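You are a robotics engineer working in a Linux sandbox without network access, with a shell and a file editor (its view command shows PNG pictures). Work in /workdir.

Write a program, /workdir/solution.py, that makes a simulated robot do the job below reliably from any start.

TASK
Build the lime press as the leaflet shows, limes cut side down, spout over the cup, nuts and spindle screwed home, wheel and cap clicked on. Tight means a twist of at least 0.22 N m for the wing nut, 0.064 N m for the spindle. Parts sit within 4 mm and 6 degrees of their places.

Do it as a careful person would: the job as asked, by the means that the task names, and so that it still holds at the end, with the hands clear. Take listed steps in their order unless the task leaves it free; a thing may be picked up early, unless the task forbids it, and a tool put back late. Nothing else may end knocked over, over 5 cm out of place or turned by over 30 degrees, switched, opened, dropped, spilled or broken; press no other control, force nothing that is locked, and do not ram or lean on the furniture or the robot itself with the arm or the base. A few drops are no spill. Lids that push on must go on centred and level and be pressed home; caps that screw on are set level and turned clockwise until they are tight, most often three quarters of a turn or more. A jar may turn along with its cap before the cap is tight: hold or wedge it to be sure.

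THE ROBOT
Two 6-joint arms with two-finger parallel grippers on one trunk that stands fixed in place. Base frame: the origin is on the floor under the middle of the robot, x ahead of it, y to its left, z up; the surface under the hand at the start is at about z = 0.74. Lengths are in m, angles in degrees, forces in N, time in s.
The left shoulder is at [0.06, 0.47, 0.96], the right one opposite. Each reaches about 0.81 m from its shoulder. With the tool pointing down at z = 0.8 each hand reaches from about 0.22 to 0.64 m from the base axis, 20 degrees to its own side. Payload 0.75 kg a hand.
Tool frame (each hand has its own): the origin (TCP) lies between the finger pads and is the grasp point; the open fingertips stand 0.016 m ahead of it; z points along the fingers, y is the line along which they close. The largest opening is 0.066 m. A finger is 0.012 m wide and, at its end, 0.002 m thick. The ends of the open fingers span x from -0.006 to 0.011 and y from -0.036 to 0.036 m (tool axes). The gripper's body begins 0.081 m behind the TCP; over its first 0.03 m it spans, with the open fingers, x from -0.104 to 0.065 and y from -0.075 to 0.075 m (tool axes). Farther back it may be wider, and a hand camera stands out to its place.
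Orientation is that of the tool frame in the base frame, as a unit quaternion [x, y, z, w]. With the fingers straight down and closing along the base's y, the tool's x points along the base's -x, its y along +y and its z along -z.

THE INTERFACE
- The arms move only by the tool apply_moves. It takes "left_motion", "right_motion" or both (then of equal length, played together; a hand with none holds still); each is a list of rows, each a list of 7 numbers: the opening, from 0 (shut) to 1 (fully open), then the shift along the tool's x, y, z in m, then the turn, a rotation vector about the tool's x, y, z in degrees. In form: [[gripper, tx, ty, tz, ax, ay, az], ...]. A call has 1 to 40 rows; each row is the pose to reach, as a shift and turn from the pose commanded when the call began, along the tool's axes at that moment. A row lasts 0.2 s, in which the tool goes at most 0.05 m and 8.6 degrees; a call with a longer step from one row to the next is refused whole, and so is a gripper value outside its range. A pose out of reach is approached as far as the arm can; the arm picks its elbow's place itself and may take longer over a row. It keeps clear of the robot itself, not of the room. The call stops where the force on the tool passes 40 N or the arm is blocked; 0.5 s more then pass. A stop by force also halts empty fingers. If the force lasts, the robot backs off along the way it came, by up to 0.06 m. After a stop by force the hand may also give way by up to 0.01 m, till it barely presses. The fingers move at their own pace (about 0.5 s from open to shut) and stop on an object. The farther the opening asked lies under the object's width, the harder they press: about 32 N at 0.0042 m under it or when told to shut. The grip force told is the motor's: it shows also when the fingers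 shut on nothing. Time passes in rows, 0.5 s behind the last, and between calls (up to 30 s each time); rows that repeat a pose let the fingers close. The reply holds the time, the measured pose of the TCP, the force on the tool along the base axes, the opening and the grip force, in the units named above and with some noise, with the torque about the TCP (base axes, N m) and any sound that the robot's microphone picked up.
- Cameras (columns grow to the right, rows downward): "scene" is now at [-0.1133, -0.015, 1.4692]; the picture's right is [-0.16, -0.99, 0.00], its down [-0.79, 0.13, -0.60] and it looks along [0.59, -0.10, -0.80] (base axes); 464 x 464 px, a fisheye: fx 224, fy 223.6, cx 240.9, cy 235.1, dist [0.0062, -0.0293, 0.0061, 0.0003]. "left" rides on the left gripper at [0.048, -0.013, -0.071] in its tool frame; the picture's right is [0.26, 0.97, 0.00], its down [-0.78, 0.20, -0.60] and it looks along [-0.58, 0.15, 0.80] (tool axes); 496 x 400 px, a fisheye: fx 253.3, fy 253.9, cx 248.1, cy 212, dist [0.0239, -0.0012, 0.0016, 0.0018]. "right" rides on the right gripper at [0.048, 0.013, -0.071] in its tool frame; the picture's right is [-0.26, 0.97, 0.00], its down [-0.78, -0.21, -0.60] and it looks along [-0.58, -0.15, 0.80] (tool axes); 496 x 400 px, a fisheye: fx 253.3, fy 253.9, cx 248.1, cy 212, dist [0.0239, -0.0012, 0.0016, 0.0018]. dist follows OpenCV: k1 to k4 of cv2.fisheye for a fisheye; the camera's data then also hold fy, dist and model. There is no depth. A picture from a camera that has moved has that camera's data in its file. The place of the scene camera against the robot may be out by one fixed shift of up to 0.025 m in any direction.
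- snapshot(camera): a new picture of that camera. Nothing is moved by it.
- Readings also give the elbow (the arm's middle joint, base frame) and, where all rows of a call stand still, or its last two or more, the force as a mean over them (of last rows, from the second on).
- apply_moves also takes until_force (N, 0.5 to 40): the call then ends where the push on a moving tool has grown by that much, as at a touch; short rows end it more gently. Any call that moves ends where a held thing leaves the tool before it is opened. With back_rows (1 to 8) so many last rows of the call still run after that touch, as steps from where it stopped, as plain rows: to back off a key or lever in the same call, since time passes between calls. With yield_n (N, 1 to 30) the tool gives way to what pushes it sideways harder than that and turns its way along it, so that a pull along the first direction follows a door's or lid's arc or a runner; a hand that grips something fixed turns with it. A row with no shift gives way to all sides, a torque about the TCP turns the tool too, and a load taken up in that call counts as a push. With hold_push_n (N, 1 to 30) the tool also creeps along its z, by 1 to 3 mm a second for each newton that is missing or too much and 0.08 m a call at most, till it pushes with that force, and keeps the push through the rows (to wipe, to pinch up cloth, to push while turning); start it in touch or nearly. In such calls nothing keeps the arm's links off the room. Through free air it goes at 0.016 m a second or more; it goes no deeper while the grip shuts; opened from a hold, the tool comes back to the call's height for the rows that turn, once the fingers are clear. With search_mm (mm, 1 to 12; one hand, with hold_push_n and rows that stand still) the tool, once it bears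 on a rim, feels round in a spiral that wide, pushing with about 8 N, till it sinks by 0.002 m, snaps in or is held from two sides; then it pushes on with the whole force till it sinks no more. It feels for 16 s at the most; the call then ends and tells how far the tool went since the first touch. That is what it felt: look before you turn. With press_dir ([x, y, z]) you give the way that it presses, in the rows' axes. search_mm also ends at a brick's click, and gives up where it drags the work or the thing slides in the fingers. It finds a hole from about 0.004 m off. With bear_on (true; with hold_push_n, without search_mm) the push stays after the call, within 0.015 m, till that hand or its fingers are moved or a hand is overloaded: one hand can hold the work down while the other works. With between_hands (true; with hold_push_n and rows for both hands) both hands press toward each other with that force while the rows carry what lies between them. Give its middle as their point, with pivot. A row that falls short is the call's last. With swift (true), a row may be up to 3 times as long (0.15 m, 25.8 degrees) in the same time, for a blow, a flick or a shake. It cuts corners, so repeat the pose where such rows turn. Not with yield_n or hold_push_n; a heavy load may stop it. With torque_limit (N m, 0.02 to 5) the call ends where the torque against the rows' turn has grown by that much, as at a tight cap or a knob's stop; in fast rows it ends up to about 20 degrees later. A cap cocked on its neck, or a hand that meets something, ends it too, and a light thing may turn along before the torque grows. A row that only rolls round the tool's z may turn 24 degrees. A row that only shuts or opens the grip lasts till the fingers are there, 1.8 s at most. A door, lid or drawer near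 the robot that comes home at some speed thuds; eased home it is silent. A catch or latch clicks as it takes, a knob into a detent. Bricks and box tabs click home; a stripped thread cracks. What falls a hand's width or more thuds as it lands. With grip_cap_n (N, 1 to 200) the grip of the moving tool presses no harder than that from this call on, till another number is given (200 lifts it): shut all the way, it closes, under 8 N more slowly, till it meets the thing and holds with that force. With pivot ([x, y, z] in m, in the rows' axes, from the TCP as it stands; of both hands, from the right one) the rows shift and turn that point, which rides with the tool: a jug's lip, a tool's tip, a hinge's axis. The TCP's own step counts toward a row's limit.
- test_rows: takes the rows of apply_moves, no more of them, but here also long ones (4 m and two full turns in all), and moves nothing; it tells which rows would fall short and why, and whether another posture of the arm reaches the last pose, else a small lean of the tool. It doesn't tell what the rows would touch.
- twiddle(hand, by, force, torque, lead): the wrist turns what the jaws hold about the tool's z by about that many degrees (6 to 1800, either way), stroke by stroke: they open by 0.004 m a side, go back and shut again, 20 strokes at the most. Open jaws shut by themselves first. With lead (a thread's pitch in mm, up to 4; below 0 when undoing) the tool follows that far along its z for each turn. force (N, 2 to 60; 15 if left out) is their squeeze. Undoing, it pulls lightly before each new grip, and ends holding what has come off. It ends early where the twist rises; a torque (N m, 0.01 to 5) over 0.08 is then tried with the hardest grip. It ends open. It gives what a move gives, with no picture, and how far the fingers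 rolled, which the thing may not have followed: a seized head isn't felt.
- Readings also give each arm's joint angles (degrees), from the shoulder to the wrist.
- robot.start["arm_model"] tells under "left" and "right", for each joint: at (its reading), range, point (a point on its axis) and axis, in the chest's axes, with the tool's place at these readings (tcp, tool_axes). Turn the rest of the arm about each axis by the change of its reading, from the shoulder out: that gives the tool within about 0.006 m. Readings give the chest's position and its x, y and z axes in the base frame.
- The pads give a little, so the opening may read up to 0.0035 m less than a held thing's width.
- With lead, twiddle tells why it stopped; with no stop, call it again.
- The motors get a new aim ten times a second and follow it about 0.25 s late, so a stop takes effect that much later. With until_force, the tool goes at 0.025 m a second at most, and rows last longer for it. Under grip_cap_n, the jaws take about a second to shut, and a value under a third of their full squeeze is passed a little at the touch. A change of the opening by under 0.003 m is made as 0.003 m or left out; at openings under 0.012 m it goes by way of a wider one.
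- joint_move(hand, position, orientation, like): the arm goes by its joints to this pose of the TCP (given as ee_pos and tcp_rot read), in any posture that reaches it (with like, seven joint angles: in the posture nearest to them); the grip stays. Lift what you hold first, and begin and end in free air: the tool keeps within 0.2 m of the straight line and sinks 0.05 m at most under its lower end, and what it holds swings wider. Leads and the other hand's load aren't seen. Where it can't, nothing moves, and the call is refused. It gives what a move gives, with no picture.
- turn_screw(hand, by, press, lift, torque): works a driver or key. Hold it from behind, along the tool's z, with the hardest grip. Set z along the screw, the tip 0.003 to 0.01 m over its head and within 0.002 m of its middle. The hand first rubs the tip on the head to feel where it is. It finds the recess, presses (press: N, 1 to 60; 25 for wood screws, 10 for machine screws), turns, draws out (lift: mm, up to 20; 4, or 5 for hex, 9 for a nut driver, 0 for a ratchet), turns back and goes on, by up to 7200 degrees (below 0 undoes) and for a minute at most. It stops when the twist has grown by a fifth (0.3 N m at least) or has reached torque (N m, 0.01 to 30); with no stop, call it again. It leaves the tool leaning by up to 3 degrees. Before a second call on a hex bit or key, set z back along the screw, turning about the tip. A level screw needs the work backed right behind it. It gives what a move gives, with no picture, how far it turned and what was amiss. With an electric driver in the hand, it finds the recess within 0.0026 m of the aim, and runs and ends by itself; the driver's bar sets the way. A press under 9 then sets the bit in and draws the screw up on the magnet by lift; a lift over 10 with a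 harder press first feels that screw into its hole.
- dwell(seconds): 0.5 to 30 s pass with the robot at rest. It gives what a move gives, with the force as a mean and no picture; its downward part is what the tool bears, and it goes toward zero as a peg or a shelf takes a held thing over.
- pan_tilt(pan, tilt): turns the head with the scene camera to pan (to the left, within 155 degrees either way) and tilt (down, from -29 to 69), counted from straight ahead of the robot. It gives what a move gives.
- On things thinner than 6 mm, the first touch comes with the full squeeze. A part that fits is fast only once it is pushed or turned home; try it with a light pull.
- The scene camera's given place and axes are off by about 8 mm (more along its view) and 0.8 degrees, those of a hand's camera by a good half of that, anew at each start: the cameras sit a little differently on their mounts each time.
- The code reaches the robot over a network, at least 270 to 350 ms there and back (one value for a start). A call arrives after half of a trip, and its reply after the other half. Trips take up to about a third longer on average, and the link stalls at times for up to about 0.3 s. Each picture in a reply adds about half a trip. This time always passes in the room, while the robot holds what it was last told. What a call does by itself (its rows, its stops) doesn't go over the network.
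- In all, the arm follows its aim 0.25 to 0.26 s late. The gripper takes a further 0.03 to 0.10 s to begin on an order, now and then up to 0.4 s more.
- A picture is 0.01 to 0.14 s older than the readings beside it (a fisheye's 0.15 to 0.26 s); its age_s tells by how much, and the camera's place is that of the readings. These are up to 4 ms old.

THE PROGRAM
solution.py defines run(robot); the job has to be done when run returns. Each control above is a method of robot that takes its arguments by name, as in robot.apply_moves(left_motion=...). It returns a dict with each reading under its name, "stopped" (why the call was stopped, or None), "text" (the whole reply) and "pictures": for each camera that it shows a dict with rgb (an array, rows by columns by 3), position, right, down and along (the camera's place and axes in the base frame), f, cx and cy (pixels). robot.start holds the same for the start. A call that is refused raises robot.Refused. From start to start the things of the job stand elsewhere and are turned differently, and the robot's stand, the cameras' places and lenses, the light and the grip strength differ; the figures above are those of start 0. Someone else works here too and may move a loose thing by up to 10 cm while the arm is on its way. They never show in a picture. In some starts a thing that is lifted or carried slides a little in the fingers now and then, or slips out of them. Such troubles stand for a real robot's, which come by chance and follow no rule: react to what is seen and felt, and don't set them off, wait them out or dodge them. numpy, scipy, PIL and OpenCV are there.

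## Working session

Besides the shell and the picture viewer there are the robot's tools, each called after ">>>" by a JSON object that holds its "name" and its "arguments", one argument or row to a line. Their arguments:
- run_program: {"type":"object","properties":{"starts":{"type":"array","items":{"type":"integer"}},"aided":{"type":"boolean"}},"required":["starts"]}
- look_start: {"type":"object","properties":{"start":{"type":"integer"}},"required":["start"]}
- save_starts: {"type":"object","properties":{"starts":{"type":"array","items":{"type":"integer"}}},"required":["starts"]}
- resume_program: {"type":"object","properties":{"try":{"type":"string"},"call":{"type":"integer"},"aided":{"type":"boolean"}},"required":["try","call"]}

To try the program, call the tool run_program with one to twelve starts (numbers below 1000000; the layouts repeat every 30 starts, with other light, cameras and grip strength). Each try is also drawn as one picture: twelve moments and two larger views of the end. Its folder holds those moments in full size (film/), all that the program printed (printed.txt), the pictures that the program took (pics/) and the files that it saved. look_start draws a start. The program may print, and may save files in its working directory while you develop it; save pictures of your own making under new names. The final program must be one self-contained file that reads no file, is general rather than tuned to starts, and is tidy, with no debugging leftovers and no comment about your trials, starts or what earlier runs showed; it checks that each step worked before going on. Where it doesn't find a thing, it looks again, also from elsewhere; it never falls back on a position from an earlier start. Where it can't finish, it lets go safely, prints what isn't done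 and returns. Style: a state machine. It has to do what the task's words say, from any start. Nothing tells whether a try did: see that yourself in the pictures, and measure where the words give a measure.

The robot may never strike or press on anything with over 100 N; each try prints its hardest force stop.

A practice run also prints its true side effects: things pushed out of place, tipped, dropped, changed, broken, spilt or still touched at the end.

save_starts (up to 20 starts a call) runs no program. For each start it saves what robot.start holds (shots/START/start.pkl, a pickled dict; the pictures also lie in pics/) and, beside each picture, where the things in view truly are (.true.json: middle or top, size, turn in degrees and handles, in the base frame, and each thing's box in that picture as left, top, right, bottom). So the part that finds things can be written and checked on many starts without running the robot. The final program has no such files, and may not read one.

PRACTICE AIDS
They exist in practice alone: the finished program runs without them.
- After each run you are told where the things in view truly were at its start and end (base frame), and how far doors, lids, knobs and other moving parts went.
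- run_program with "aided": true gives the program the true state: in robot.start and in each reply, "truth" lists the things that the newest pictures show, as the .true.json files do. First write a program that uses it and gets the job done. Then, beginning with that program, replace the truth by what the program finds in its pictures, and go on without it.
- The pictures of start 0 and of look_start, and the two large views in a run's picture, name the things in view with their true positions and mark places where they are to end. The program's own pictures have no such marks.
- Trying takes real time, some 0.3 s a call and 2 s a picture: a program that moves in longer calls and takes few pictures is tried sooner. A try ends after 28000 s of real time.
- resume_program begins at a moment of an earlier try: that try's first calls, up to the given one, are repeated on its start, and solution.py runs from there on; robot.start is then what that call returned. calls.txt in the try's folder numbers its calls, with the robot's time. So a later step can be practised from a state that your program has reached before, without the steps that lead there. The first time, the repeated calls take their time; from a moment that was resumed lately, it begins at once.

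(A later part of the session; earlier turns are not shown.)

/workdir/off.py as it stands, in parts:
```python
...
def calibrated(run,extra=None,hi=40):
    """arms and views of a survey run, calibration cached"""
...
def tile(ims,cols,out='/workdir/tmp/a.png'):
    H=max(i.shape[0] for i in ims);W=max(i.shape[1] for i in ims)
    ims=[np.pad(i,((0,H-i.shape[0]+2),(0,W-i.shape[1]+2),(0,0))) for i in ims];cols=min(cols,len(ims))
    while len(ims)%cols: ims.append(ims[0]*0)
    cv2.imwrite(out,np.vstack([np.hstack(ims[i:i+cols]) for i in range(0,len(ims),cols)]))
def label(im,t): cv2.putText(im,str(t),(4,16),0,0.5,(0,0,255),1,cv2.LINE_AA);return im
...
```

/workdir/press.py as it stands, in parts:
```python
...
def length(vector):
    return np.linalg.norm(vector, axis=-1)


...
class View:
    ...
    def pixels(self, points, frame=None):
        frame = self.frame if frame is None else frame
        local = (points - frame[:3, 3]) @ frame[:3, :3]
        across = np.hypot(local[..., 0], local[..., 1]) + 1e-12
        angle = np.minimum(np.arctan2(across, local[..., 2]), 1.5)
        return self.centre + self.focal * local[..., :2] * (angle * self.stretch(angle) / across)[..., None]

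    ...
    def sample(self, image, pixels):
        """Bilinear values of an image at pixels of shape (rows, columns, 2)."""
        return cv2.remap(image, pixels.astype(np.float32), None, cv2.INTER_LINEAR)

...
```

```bash
cd /workdir; cat >> off.py <<'EOF'
def survey_run(k):
    return os.path.basename([d for d in sorted(glob.glob(f'/workdir/runs/0*_start{k}')) if os.path.basename(d)[:3] in ('007','011','012','013')][0])
EOF
cat > calall.py <<'EOF'
import off,sys,time,press as P
for k in range(int(sys.argv[1]),30,2):
    t=time.time()
    try: a,v=off.calibrated(off.survey_run(k));print(k,len(v),round(time.time()-t),a[0].offset/P.DEG,a[1].offset/P.DEG,flush=True)
    except Exception as e: print(k,'FAIL',repr(e),flush=True)
EOF
(OMP_NUM_THREADS=1 python3 calall.py 0 > tmp/c0.txt 2>&1 &) ; (OMP_NUM_THREADS=1 python3 calall.py 1 > tmp/c1.txt 2>&1 &); ls runs; ls start0/pics; ls tmp | head -50
```

```text
003_start0
004_start0
005_start14
006_start14
007_start0
007_start14
008_start0
009_start0
010_start0
011_start1
011_start10
011_start11
011_start12
011_start2
011_start3
011_start4
011_start5
011_start6
011_start7
011_start8
011_start9
012_start13
012_start15
012_start16
012_start17
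012_start18
012_start19
012_start20
012_start21
012_start22
012_start23
012_start24
012_start25
013_start26
013_start27
013_start28
013_start29
000_left.json
000_left.png
000_right.json
000_right.png
000_scene.json
000_scene.png
R.pkl
a.png
b.png
ba005.pkl
c.png
c0.txt
c1.txt
cal_007_start0.pkl
cal_007_start14.pkl
m0.png
m1.png
m2.png
m3.png
m4.png
t1.py
t2.py
t3.py
```

View /workdir/start0/pics/000_scene.png

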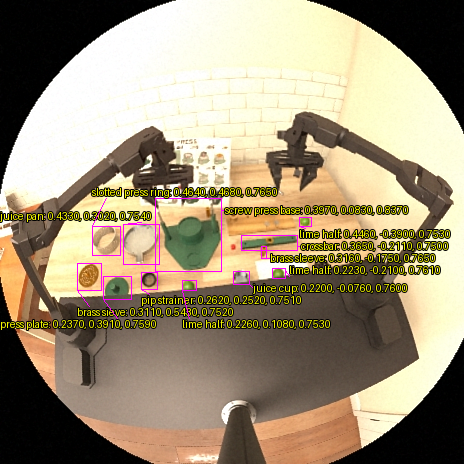

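```bash
cd /workdir; sleep 280; cat tmp/c0.txt tmp/c1.txt; cat tmp/t3.py
```

```text
0 16 0 [-0.844  0.089 -0.148  3.188 -0.601  0.827] [-0.732  0.646 -0.165  2.283  0.641 -0.734]
2 16 14 [-0.512  0.147 -0.339 -0.746 -1.488  0.627] [-0.889 -0.005  0.203  0.38   1.444  2.079]
4 16 14 [ 1.221  0.327 -0.364 -2.518  0.944  0.248] [-0.726 -0.604  0.611  2.669 -1.146 -1.521]
6 16 15 [ 0.805  0.303 -0.283 -1.46   2.425  4.947] [-0.265 -0.024  0.141  1.829  0.951  2.792]
8 16 15 [-0.716 -0.235  0.707  1.496 -0.586 -2.458] [-0.99  -0.024  0.6    2.052  0.979 -2.126]
10 16 16 [ 1.19   0.314 -0.115 -2.798  1.767 -0.261] [ 0.34   0.482 -0.951 -0.718  0.45  -1.112]
12 16 15 [-0.079 -0.183  0.136 -1.002 -2.449 -1.37 ] [ 1.474  0.303 -0.503 -5.878  0.471  2.627]
14 16 0 [-0.893 -0.459  0.428  1.982  0.256  1.11 ] [-1.551 -0.028  0.453  3.736  2.498 -0.582]
16 16 14 [ 1.303 -0.8    0.516 -1.987  0.954 -3.127] [-1.282 -0.552  0.679  5.727 -1.258 -0.382]
18 16 15 [ 0.138  0.01   0.033 -3.197 -1.907  0.724] [-0.766 -0.174  0.068 -0.104  0.961 -0.202]
20 16 14 [-0.247  0.089  0.085  0.168  0.491 -2.699] [ 0.359  0.253 -0.204 -2.279  1.8   -1.854]
22 16 14 [-0.098  0.41  -0.117 -1.023  0.928  2.445] [ 0.697 -0.14  -0.049 -3.858  1.347  3.889]
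24 16 15 [-2.349  0.405 -0.641  4.018 -3.048 -1.348] [-2.057 -0.618  0.808  2.675  0.869 -0.468]
26 16 14 [-0.161 -0.11   0.031 -1.189  0.965  1.531] [-0.136 -0.052  0.458 -1.489  2.898 -1.709]
28 16 16 [-1.244  0.099 -0.402  1.693 -1.98   0.657] [-1.332  0.573 -0.106  1.801  2.581  0.838]
1 16 17 [ 0.655  0.336  0.072 -1.062  2.195  3.412] [ 0.932 -0.103 -0.014 -2.087 -0.631 -0.971]
3 16 15 [-1.239  0.863 -0.502  4.515  1.039 -0.148] [ 1.942  0.223 -0.073 -5.199 -0.823  5.014]
5 16 13 [ 0.066 -0.017  0.109 -0.063 -0.658  1.622] [ 0.29   0.441 -0.791 -0.954 -0.123 -6.838]
7 16 14 [-1.046 -0.286  0.317  1.833  0.377 -4.597] [ 0.237  0.293 -0.208 -2.343  3.697 -1.914]
9 16 15 [ 1.295 -0.17   0.497 -2.318  3.334 -0.646] [ 0.608  0.152  0.157 -1.09   2.189 -2.377]
11 16 15 [-1.766  0.122 -0.249  7.092  0.026  1.326] [ 0.397  0.607 -0.342  0.306 -1.524  3.104]
13 16 14 [-0.687  0.213  0.002  2.097  1.591 -1.118] [ 0.743  0.193  0.093 -2.72   1.821  3.515]
15 16 15 [-0.105  0.124 -0.042  0.368  0.51   3.166] [-1.081 -0.265  0.502  2.491  0.617  1.477]
17 16 15 [-0.478  0.631 -0.328  1.802  0.035  2.914] [-1.062  0.438 -0.32   2.982  0.432 -5.958]
19 16 14 [-0.8    0.018 -0.377  1.164 -1.07  -2.624] [-1.224 -0.131  0.429  2.444  0.695 -2.886]
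21 16 16 [-0.271  0.095 -0.115  2.949  0.415 -3.521] [ 0.652  0.621 -0.381  0.164 -1.404  0.511]
23 16 14 [-1.687 -0.15   0.041  2.532 -2.688 -0.349] [-0.834 -0.019  0.018 -0.032  1.633  0.032]
25 16 15 [-0.074 -0.193  0.007  0.056 -0.103  3.524] [-0.834 -0.109  0.325  2.036  0.435 -2.102]
27 16 15 [ 0.65  -0.684  0.834 -1.638  0.03   2.22 ] [-0.106 -0.22   0.483  0.185 -0.069  4.183]
29 16 14 [ 0.068  0.112  0.07  -1.071 -0.752  0.046] [-0.842  0.1   -0.043  1.447  0.707 -2.145]
from param import *
sys.path.insert(0,'tmp');from t2 import A,B,C,up,lying
R=pickle.load(open('tmp/R.pkl','rb'));F=P.freedom
def sets(name,extra=[],n=4,fr=F(3,.5,.3,3)):
    V=[c[1] for c in C if c[0]==name][0];out=[]
    for W,f in [(V,R[name])]+extra:
        W=near(W,P.carry(f,P.SHAPES[name].middle),n);f,s=P.fit_pose(P.SHAPES[name],f,W,np.maximum(fr,F(5,0,0,0)));out.append([f,W,fr])
    return out
ims=[]
def go(name,build,p0,S,**kw):
    print(name,end=' ');sh=pfit(build,p0,S,**kw)
    for f,W,_ in S[:2]: ims.extend(overlay(v,[(sh,f)],P.carry(f,sh.middle),sh.radius*2.2,330) for v in W[:2])
def nut(ri,r0,r1,h,t,**w):
    W=[(w[f'y{k}'],w[f'z{k}']) for k in range(6)];return lathe([(ri,0),(r0,0),(r1,h),(ri,h),(ri,0)]),slab(W,-t,t,FLAT),slab(W,-t,t,turn(Z,np.pi)@FLAT)
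go('nut',nut,dict(ri=4.1,r0=8.5,r1=7.8,h=12,t=1.5,**{f'{a}{k}':v for k,p in enumerate(P.WING) for a,v in zip('yz',p)}),sets('nut',[(A,lying(.511,-.258,.0165,143)),(B,lying(.480,-.404,.0085,180))],3,F(3,1,5,15)),spacing=.7)
go('spindle',lambda r0,c,rt,z1,rc,z2,rp,z3:[lathe([(0,0),(r0,0),(rt,c),(rt,z1),(rc,z1),(rc,z2),(rp,z2),(rp,z3),(0,z3)])],dict(r0=4.5,c=2,rt=6.8,z1=44,rc=14,z2=60,rp=5,z3=88),sets('spindle',[],3,F(3,2,5,5)))
def base(b,w,u,L,n,rr,t,po,pi,ph,pf,ci,co,ch,ca,gr,gh,sr,sh,s):
    return [slab(rounded([(-b,-w),(u,-w),(L,-n),(L,n),(u,w),(-b,w)],rr),0,t),lathe([(0,t),(po,t),(po,ph),(pi,ph),(pi,pf),(0,pf)]),tube(ci,co,t,ch,(ca,0,0)),*[lathe([(0,t),(gr,t),(gr,gh),(sr,gh),(sr,sh),(0,sh)],(0,y,0)) for y in (-s,s)]]
pick=lambda V,l:[v for v in V if (v.n,v.arm.side[0]) in l]
W1=pick(A,((32,'l'),(17,'l'),(35,'r'),(14,'r'),(11,'r'),(21,'l'),(24,'l'),(28,'l'),(39,'l'),(43,'l'),(101,'r'),(37,'r'),(19,'l')));W2=pick(B,((116,'l'),(120,'l'),(27,'r'),(14,'r'),(17,'l'),(19,'l'),(35,'r'),(37,'r')))
go('base',base,dict(b=65.5,w=113,u=38,L=150.5,n=37,rr=19,t=12,po=47.2,pi=41.2,ph=72,pf=67,ci=24,co=27.5,ch=15.5,ca=112.5,gr=9,gh=110,sr=3.7,sh=195,s=95),[[R['base'],W1,F(3,.5,.3,3)],[P.fit_pose(P.SHAPES['base'],up(.551,.06,0,182),W2,F(8,1,.3,3))[0],W2,F(3,.5,.3,3)]],spacing=2)
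ims=ims[:6]
sh=P.SHAPES['base']
ims+=[overlay(v,[(sh,R['base'])],P.carry(R['base'],np.array(c)*MM),w,330) for v,c,w in [(v,c,w) for l,c,w in [((24,'l'),(0,-95,170),.07),((14,'r'),(0,95,170),.07),((32,'l'),(0,0,70),.12),((101,'r'),(112,0,15),.1),((43,'l'),(30,-100,10),.1),((39,'l'),(0,-95,100),.06)] for v in pick(A,[l])[-1:]]]
tile(ims,4)
```

```bash
cd /workdir; cat > mos.py <<'EOF'
import off,press as P,numpy as np,cv2,sys
def mosaic(views,cell=0.001,z=0.745,xs=(0.1,0.85),ys=(-0.7,0.7),power=12):
    gx=np.arange(xs[1],xs[0],-cell);gy=np.arange(ys[1],ys[0],-cell)
    grid=np.stack(np.broadcast_arrays(gx[:,None],gy,z),-1).astype(np.float32)
    acc=np.zeros(grid.shape,np.float32);W=np.zeros(grid.shape[:2],np.float32)+1e-30
    for v in views:
        px=v.pixels(grid);im=v.sample(v.rgb.astype(np.float32),px);m=v.sample(cv2.distanceTransform(v.clear_mask,cv2.DIST_L2,3),px)
        d=v.eye-grid;L=P.length(d);w=(np.clip(m/15,0,1)**2*(d[...,2]/L)**power/(L/0.3)**6).astype(np.float32)
        acc+=im*w[...,None];W+=w
    return (acc/W[...,None]).astype(np.uint8)[...,::-1].copy()
if __name__=='__main__':
    ims=[]
    for k in map(int,sys.argv[1].split(',')):
        a,v=off.calibrated(off.survey_run(k));m=mosaic(v,float(sys.argv[2])/1000);ims.append(off.label(m,k))
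    off.tile(ims,int(sys.argv[3]))
EOF
python3 mos.py 0,1,2,3,4,5 1.5 2
```

```text
(no output)
```

View /workdir/tmp/a.png

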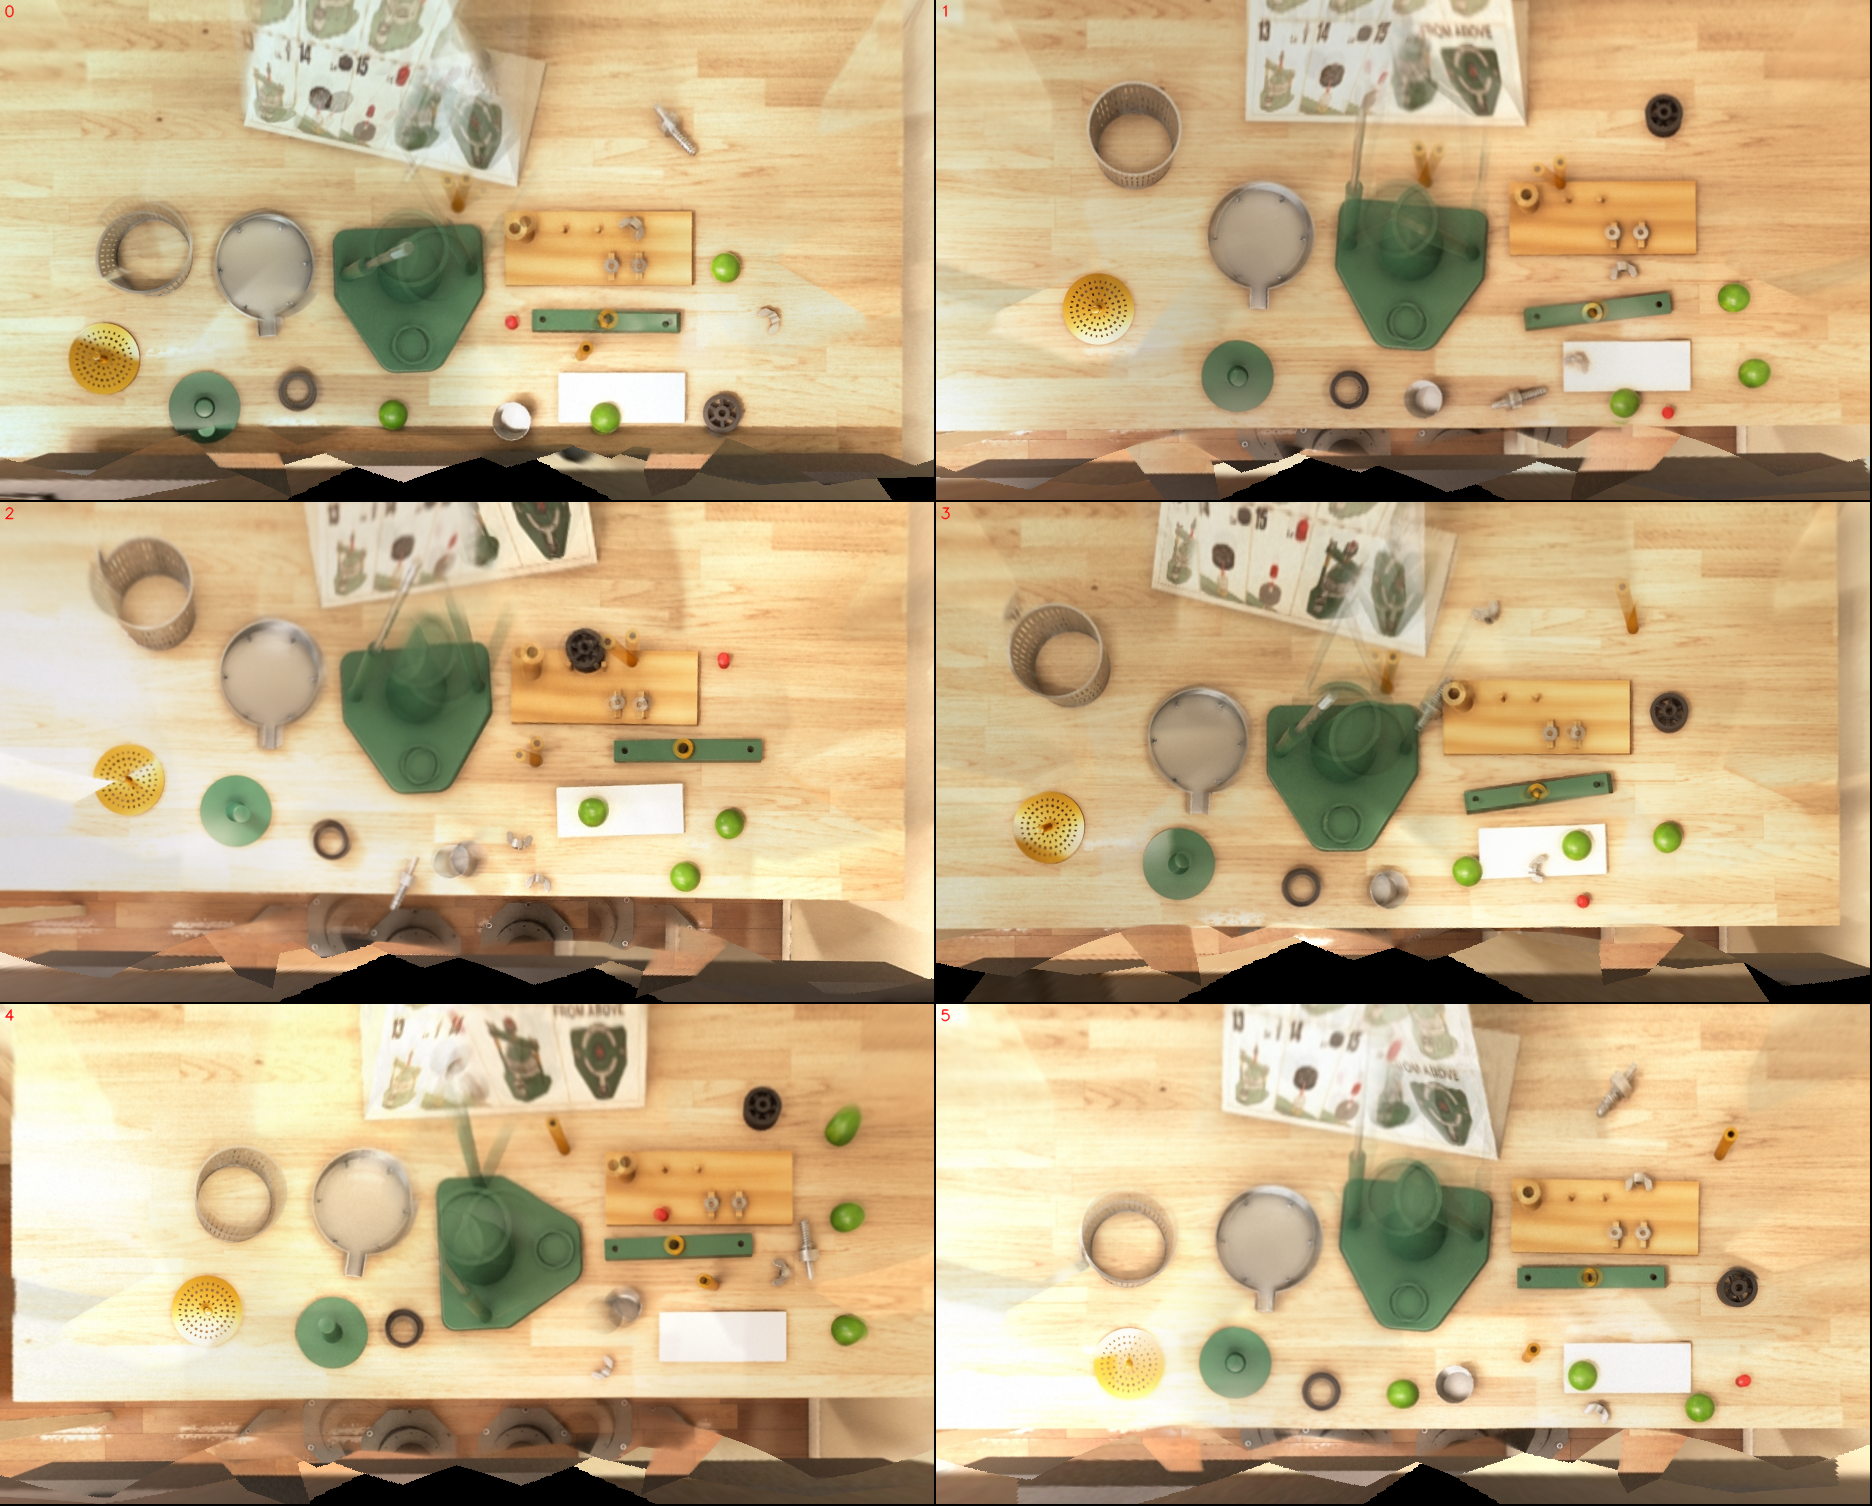

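```bash
cd /workdir; cat > tmp/m.py <<'EOF'
import off,mos
for j,ks in enumerate([range(6,14),range(14,22),range(22,30)]):
    ims=[]
    for k in ks:
        a,v=off.calibrated(off.survey_run(k));ims.append(off.label(mos.mosaic(v,0.0014,xs=(0.15,0.81),ys=(-0.66,0.68)),k))
    off.tile(ims,2,f'tmp/m{j}.png')
EOF
python3 tmp/m.py
```

```text
(no output)
```

View /workdir/tmp/m0.png

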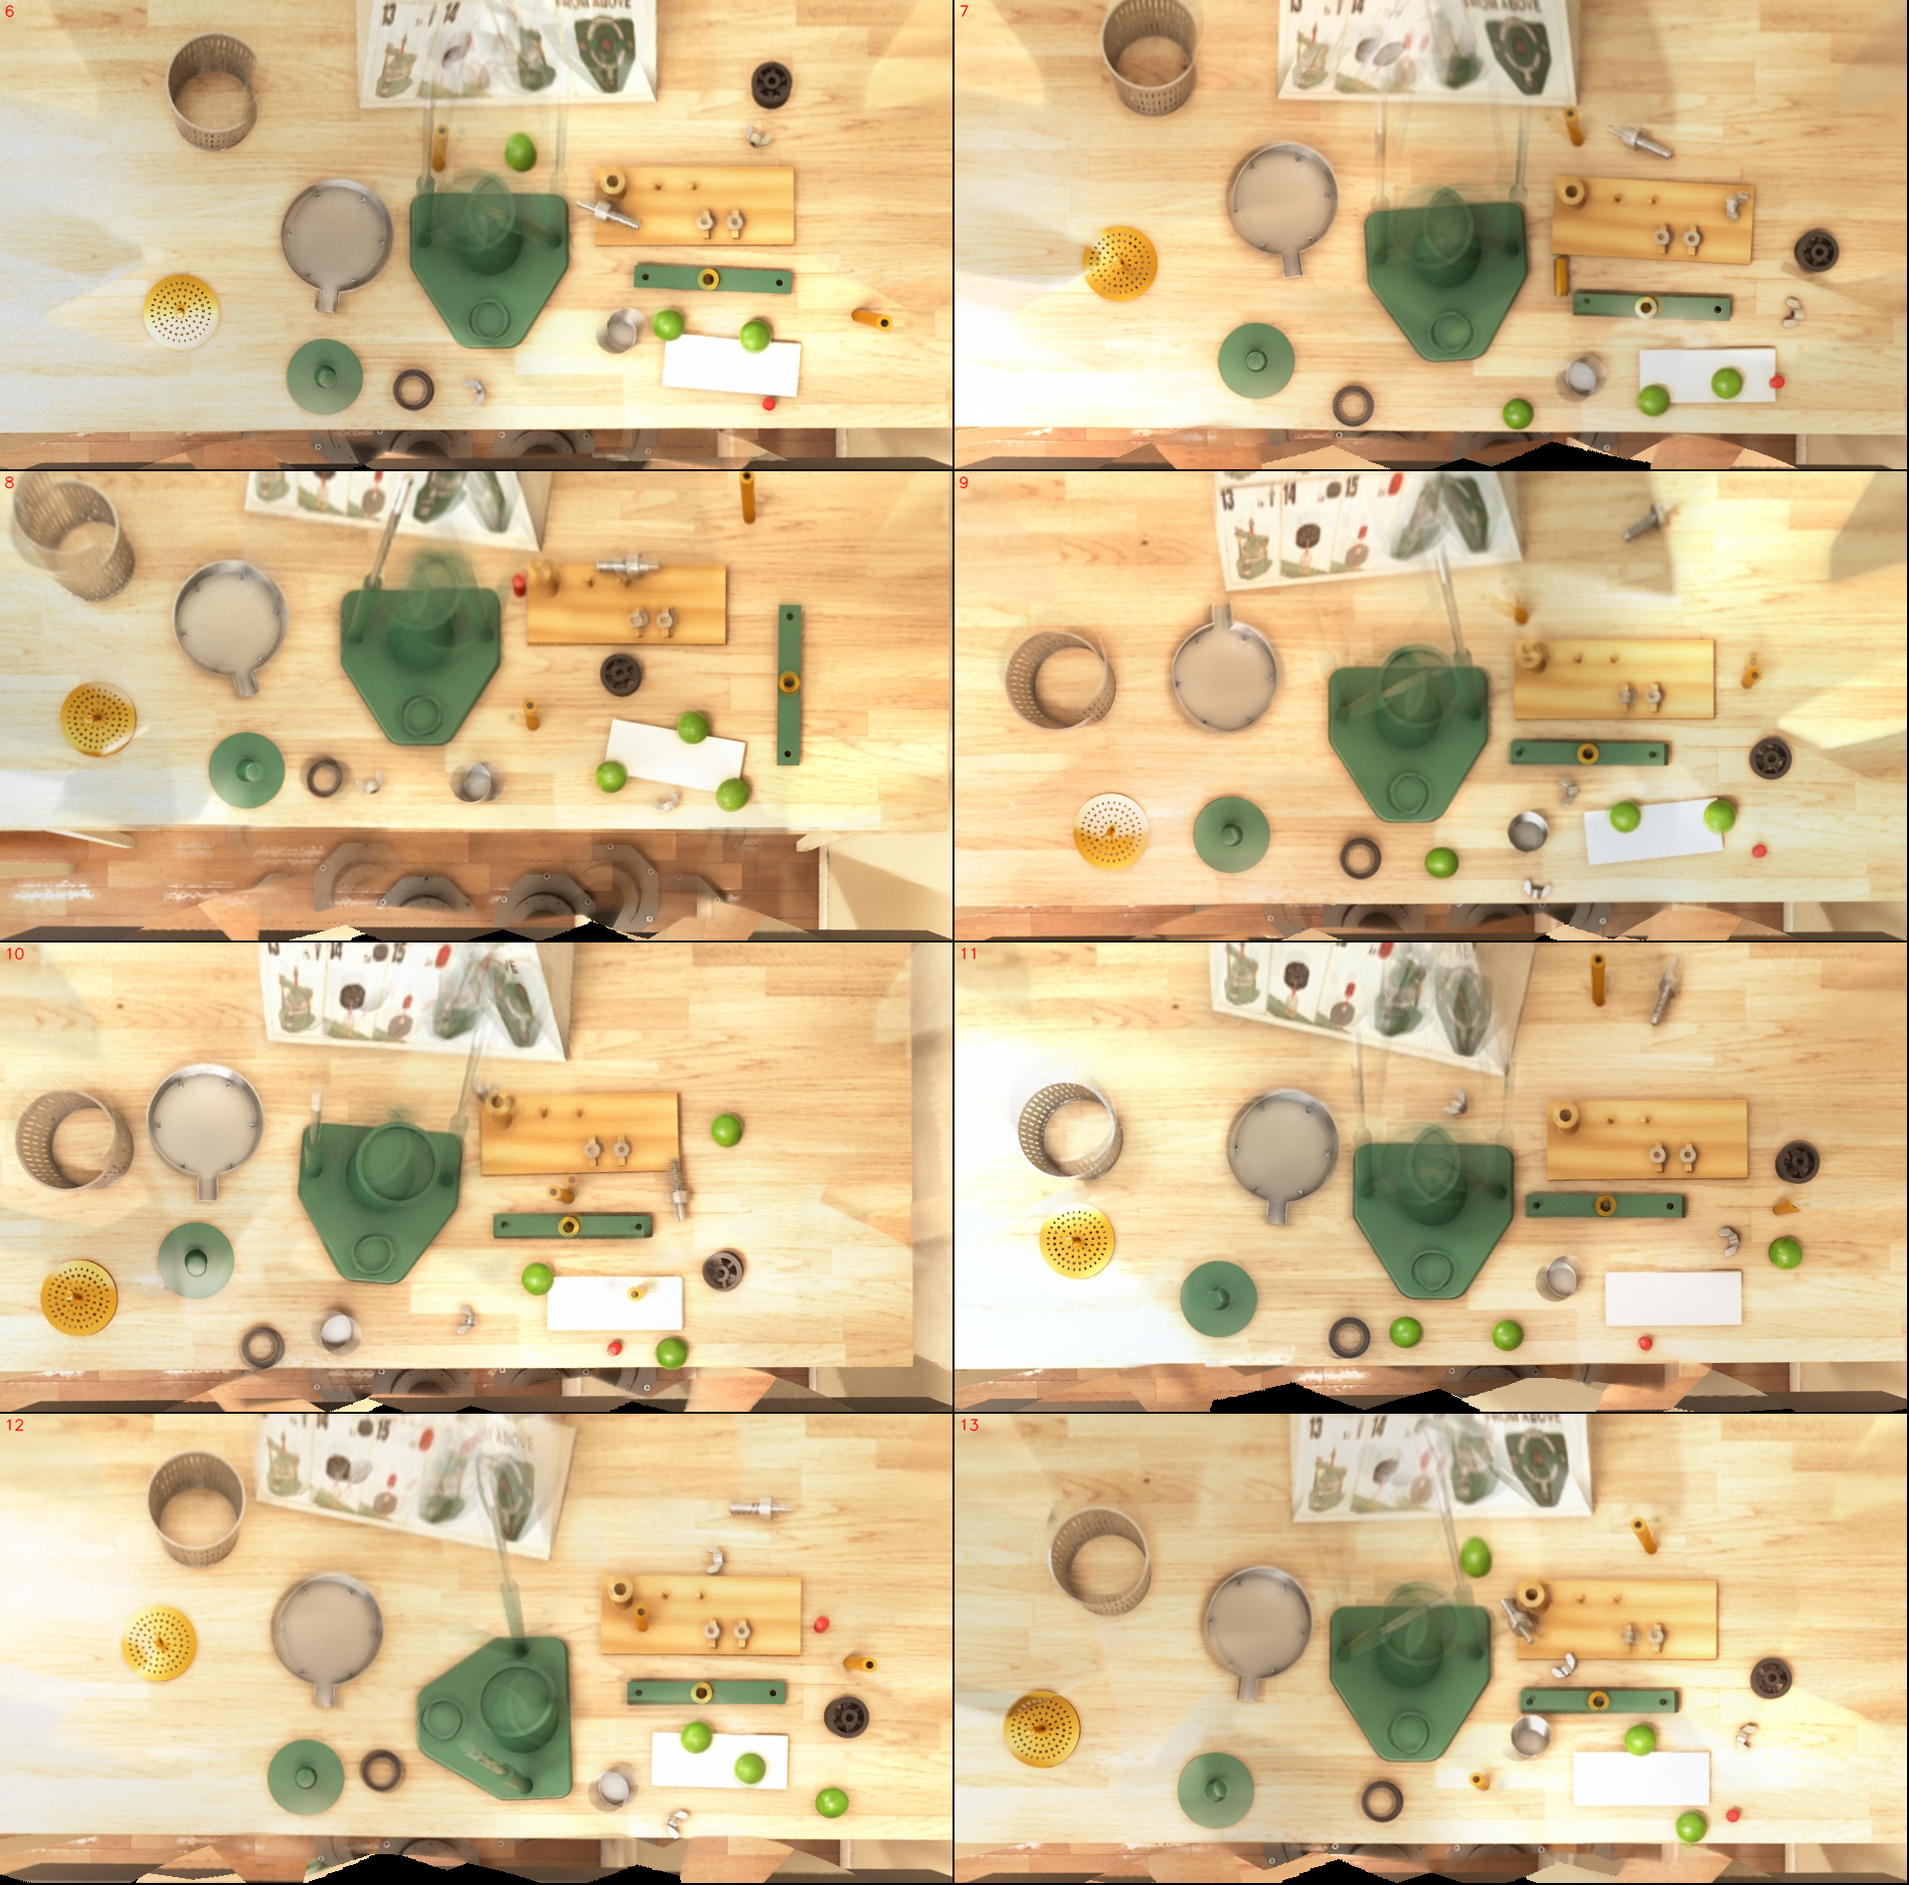

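View /workdir/tmp/m1.png

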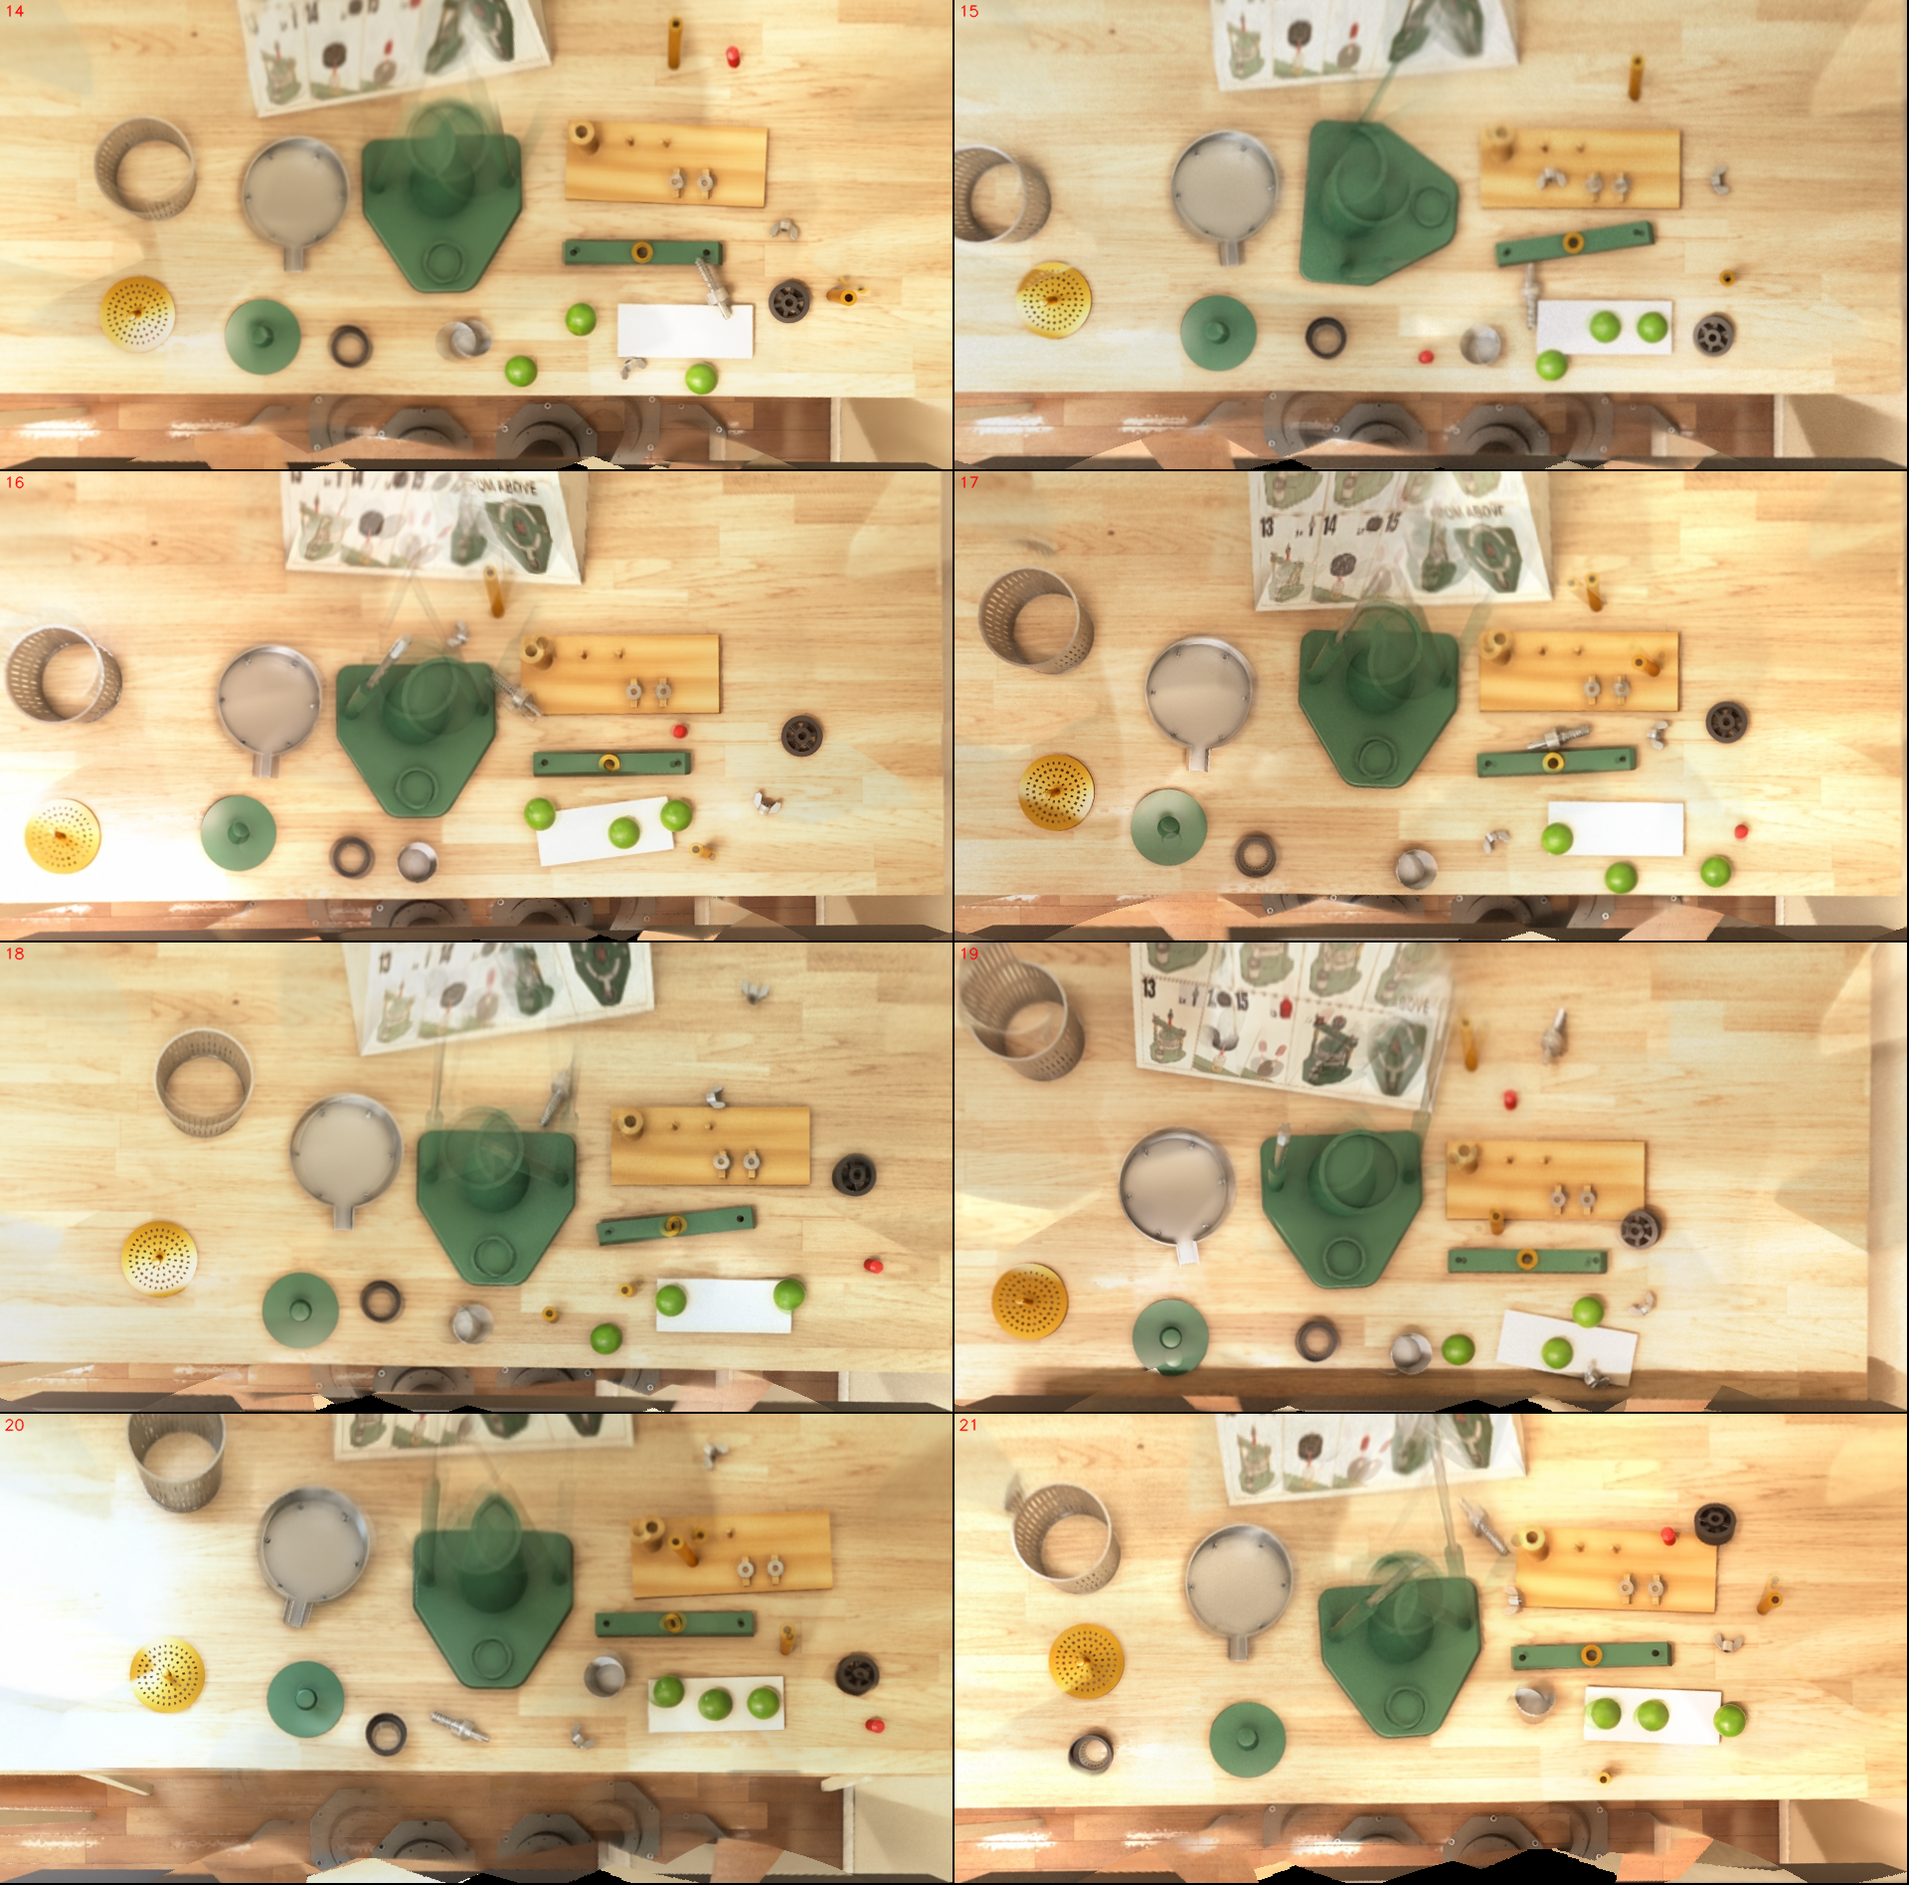

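View /workdir/tmp/m2.png

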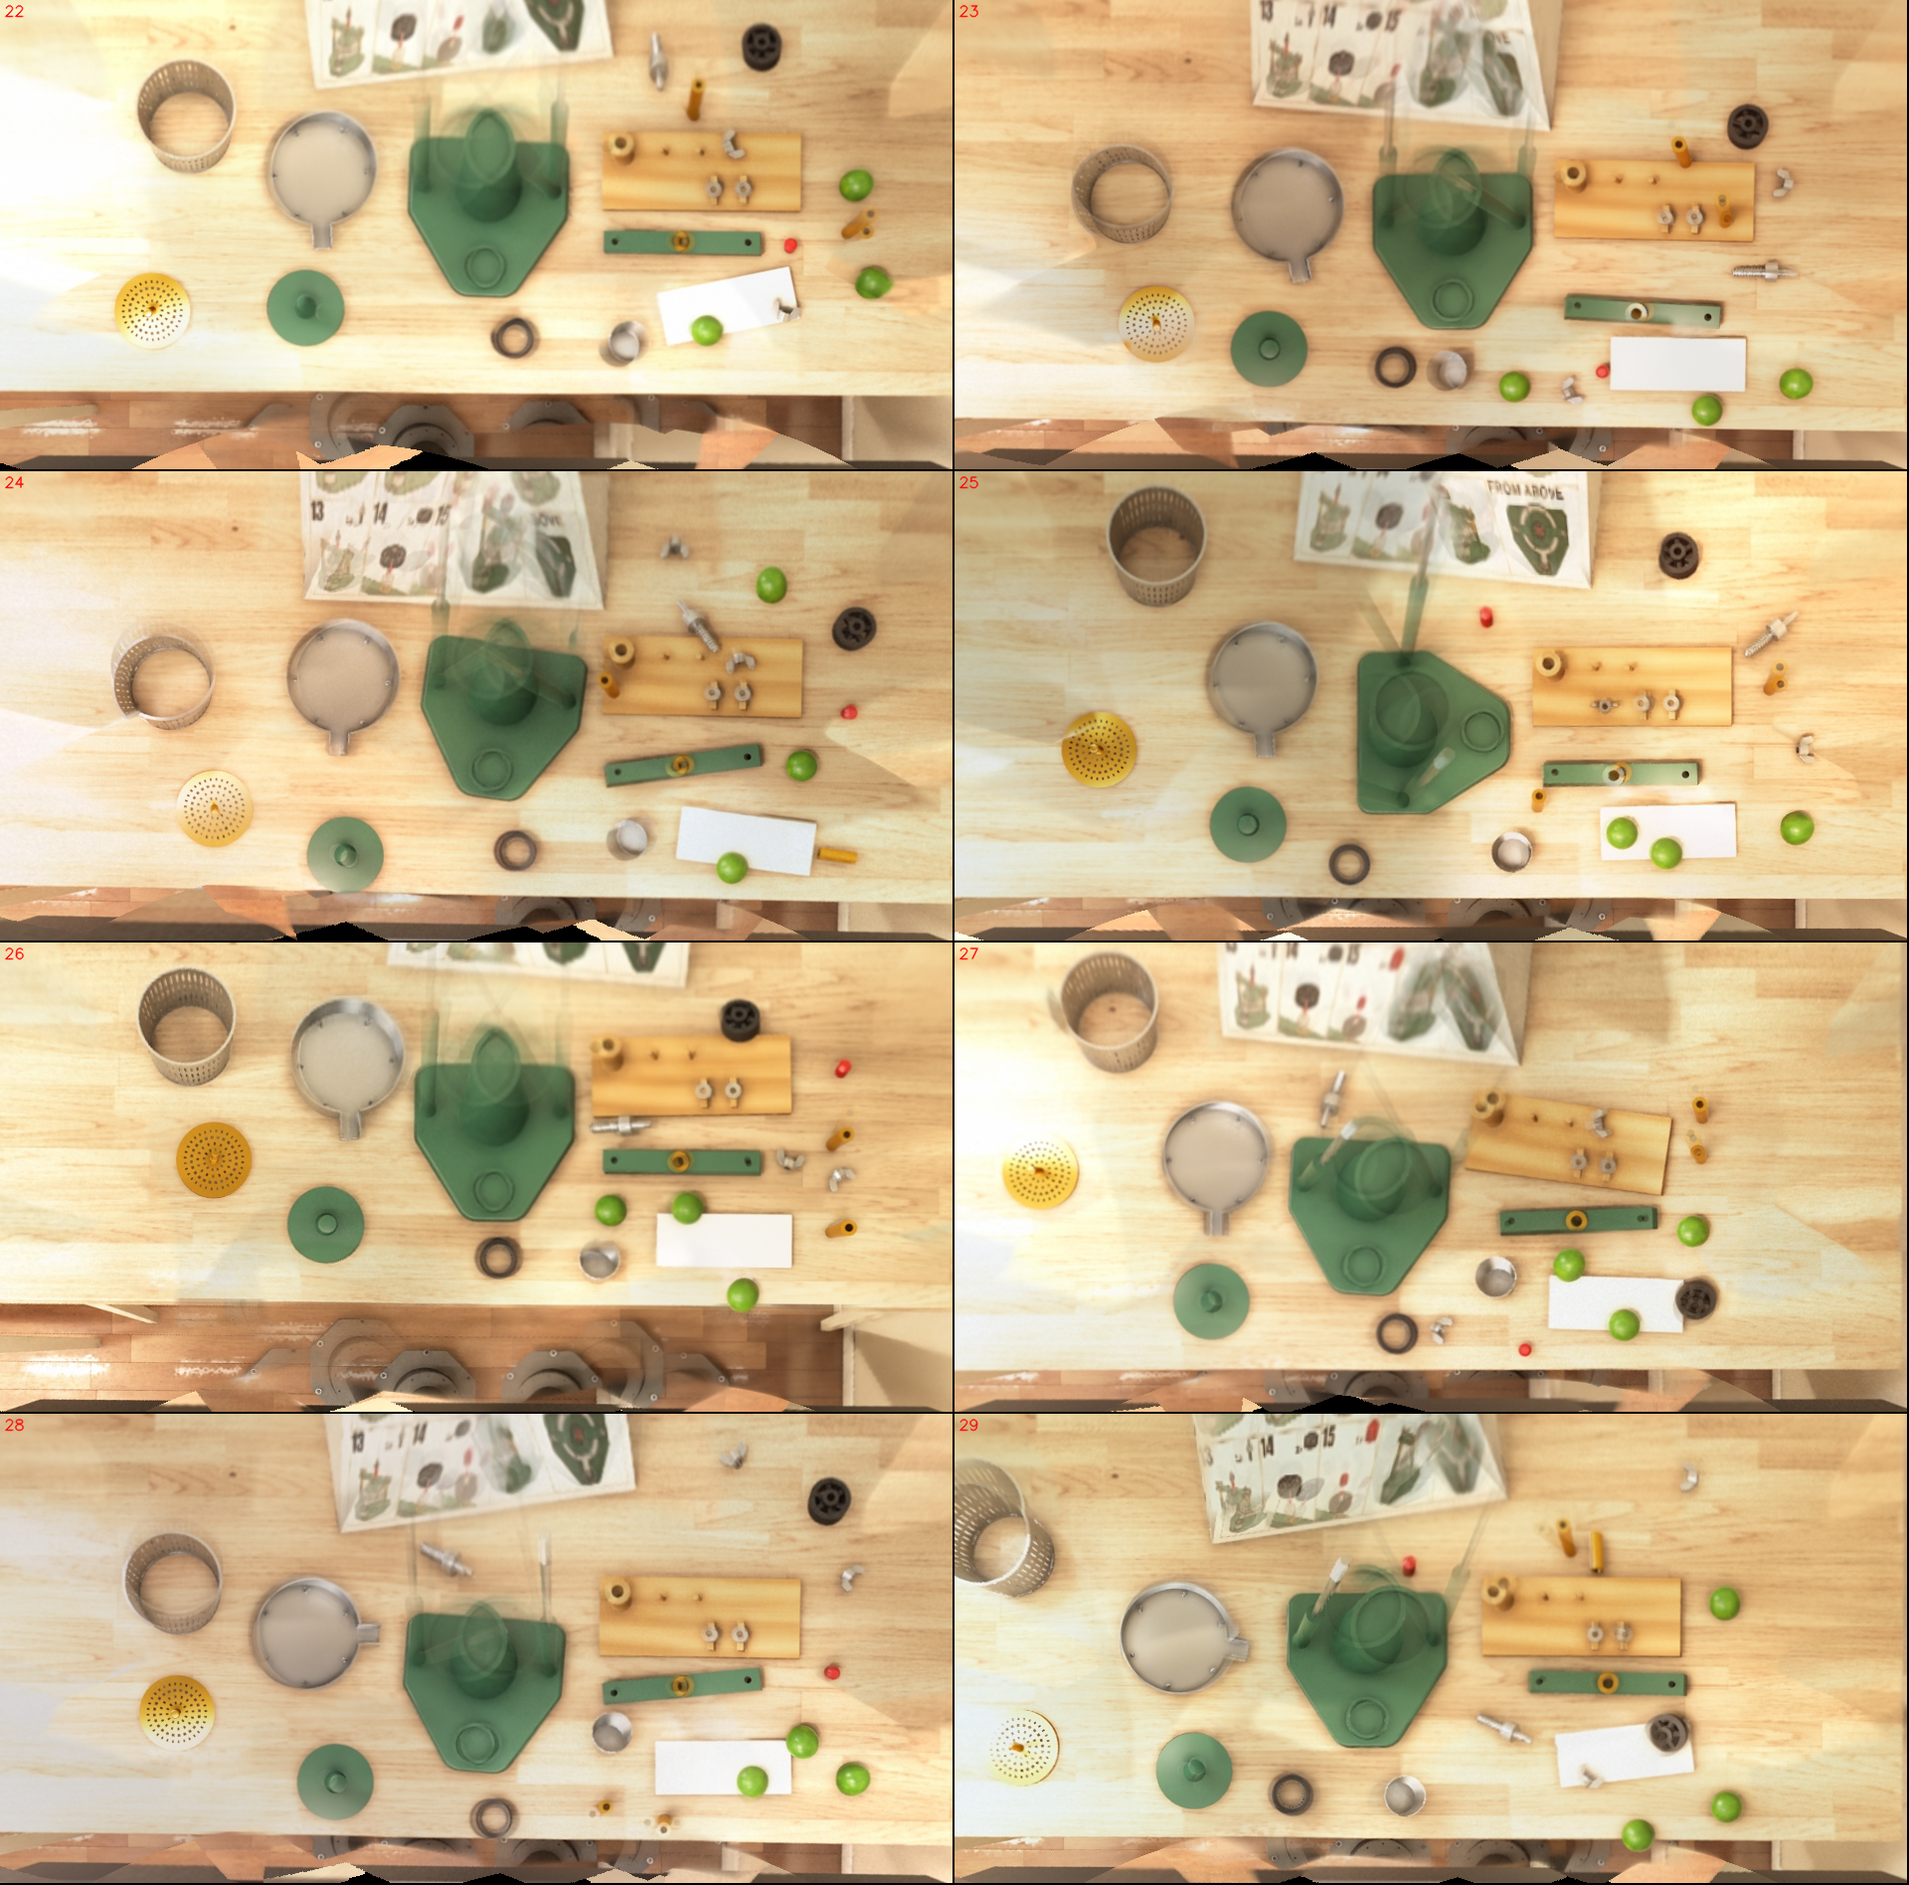

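```bash
cd /workdir; cat > tmp/m.py <<'EOF'
import off,mos,cv2,numpy as np,press as P
a,V=off.calibrated(off.survey_run(17))
ims=[off.label(np.ascontiguousarray(V[i].rgb[...,::-1]),i) for i in (2,4,7,10,12,15)]
off.tile(ims,3)
EOF
python3 tmp/m.py
```

```text
(no output)
```

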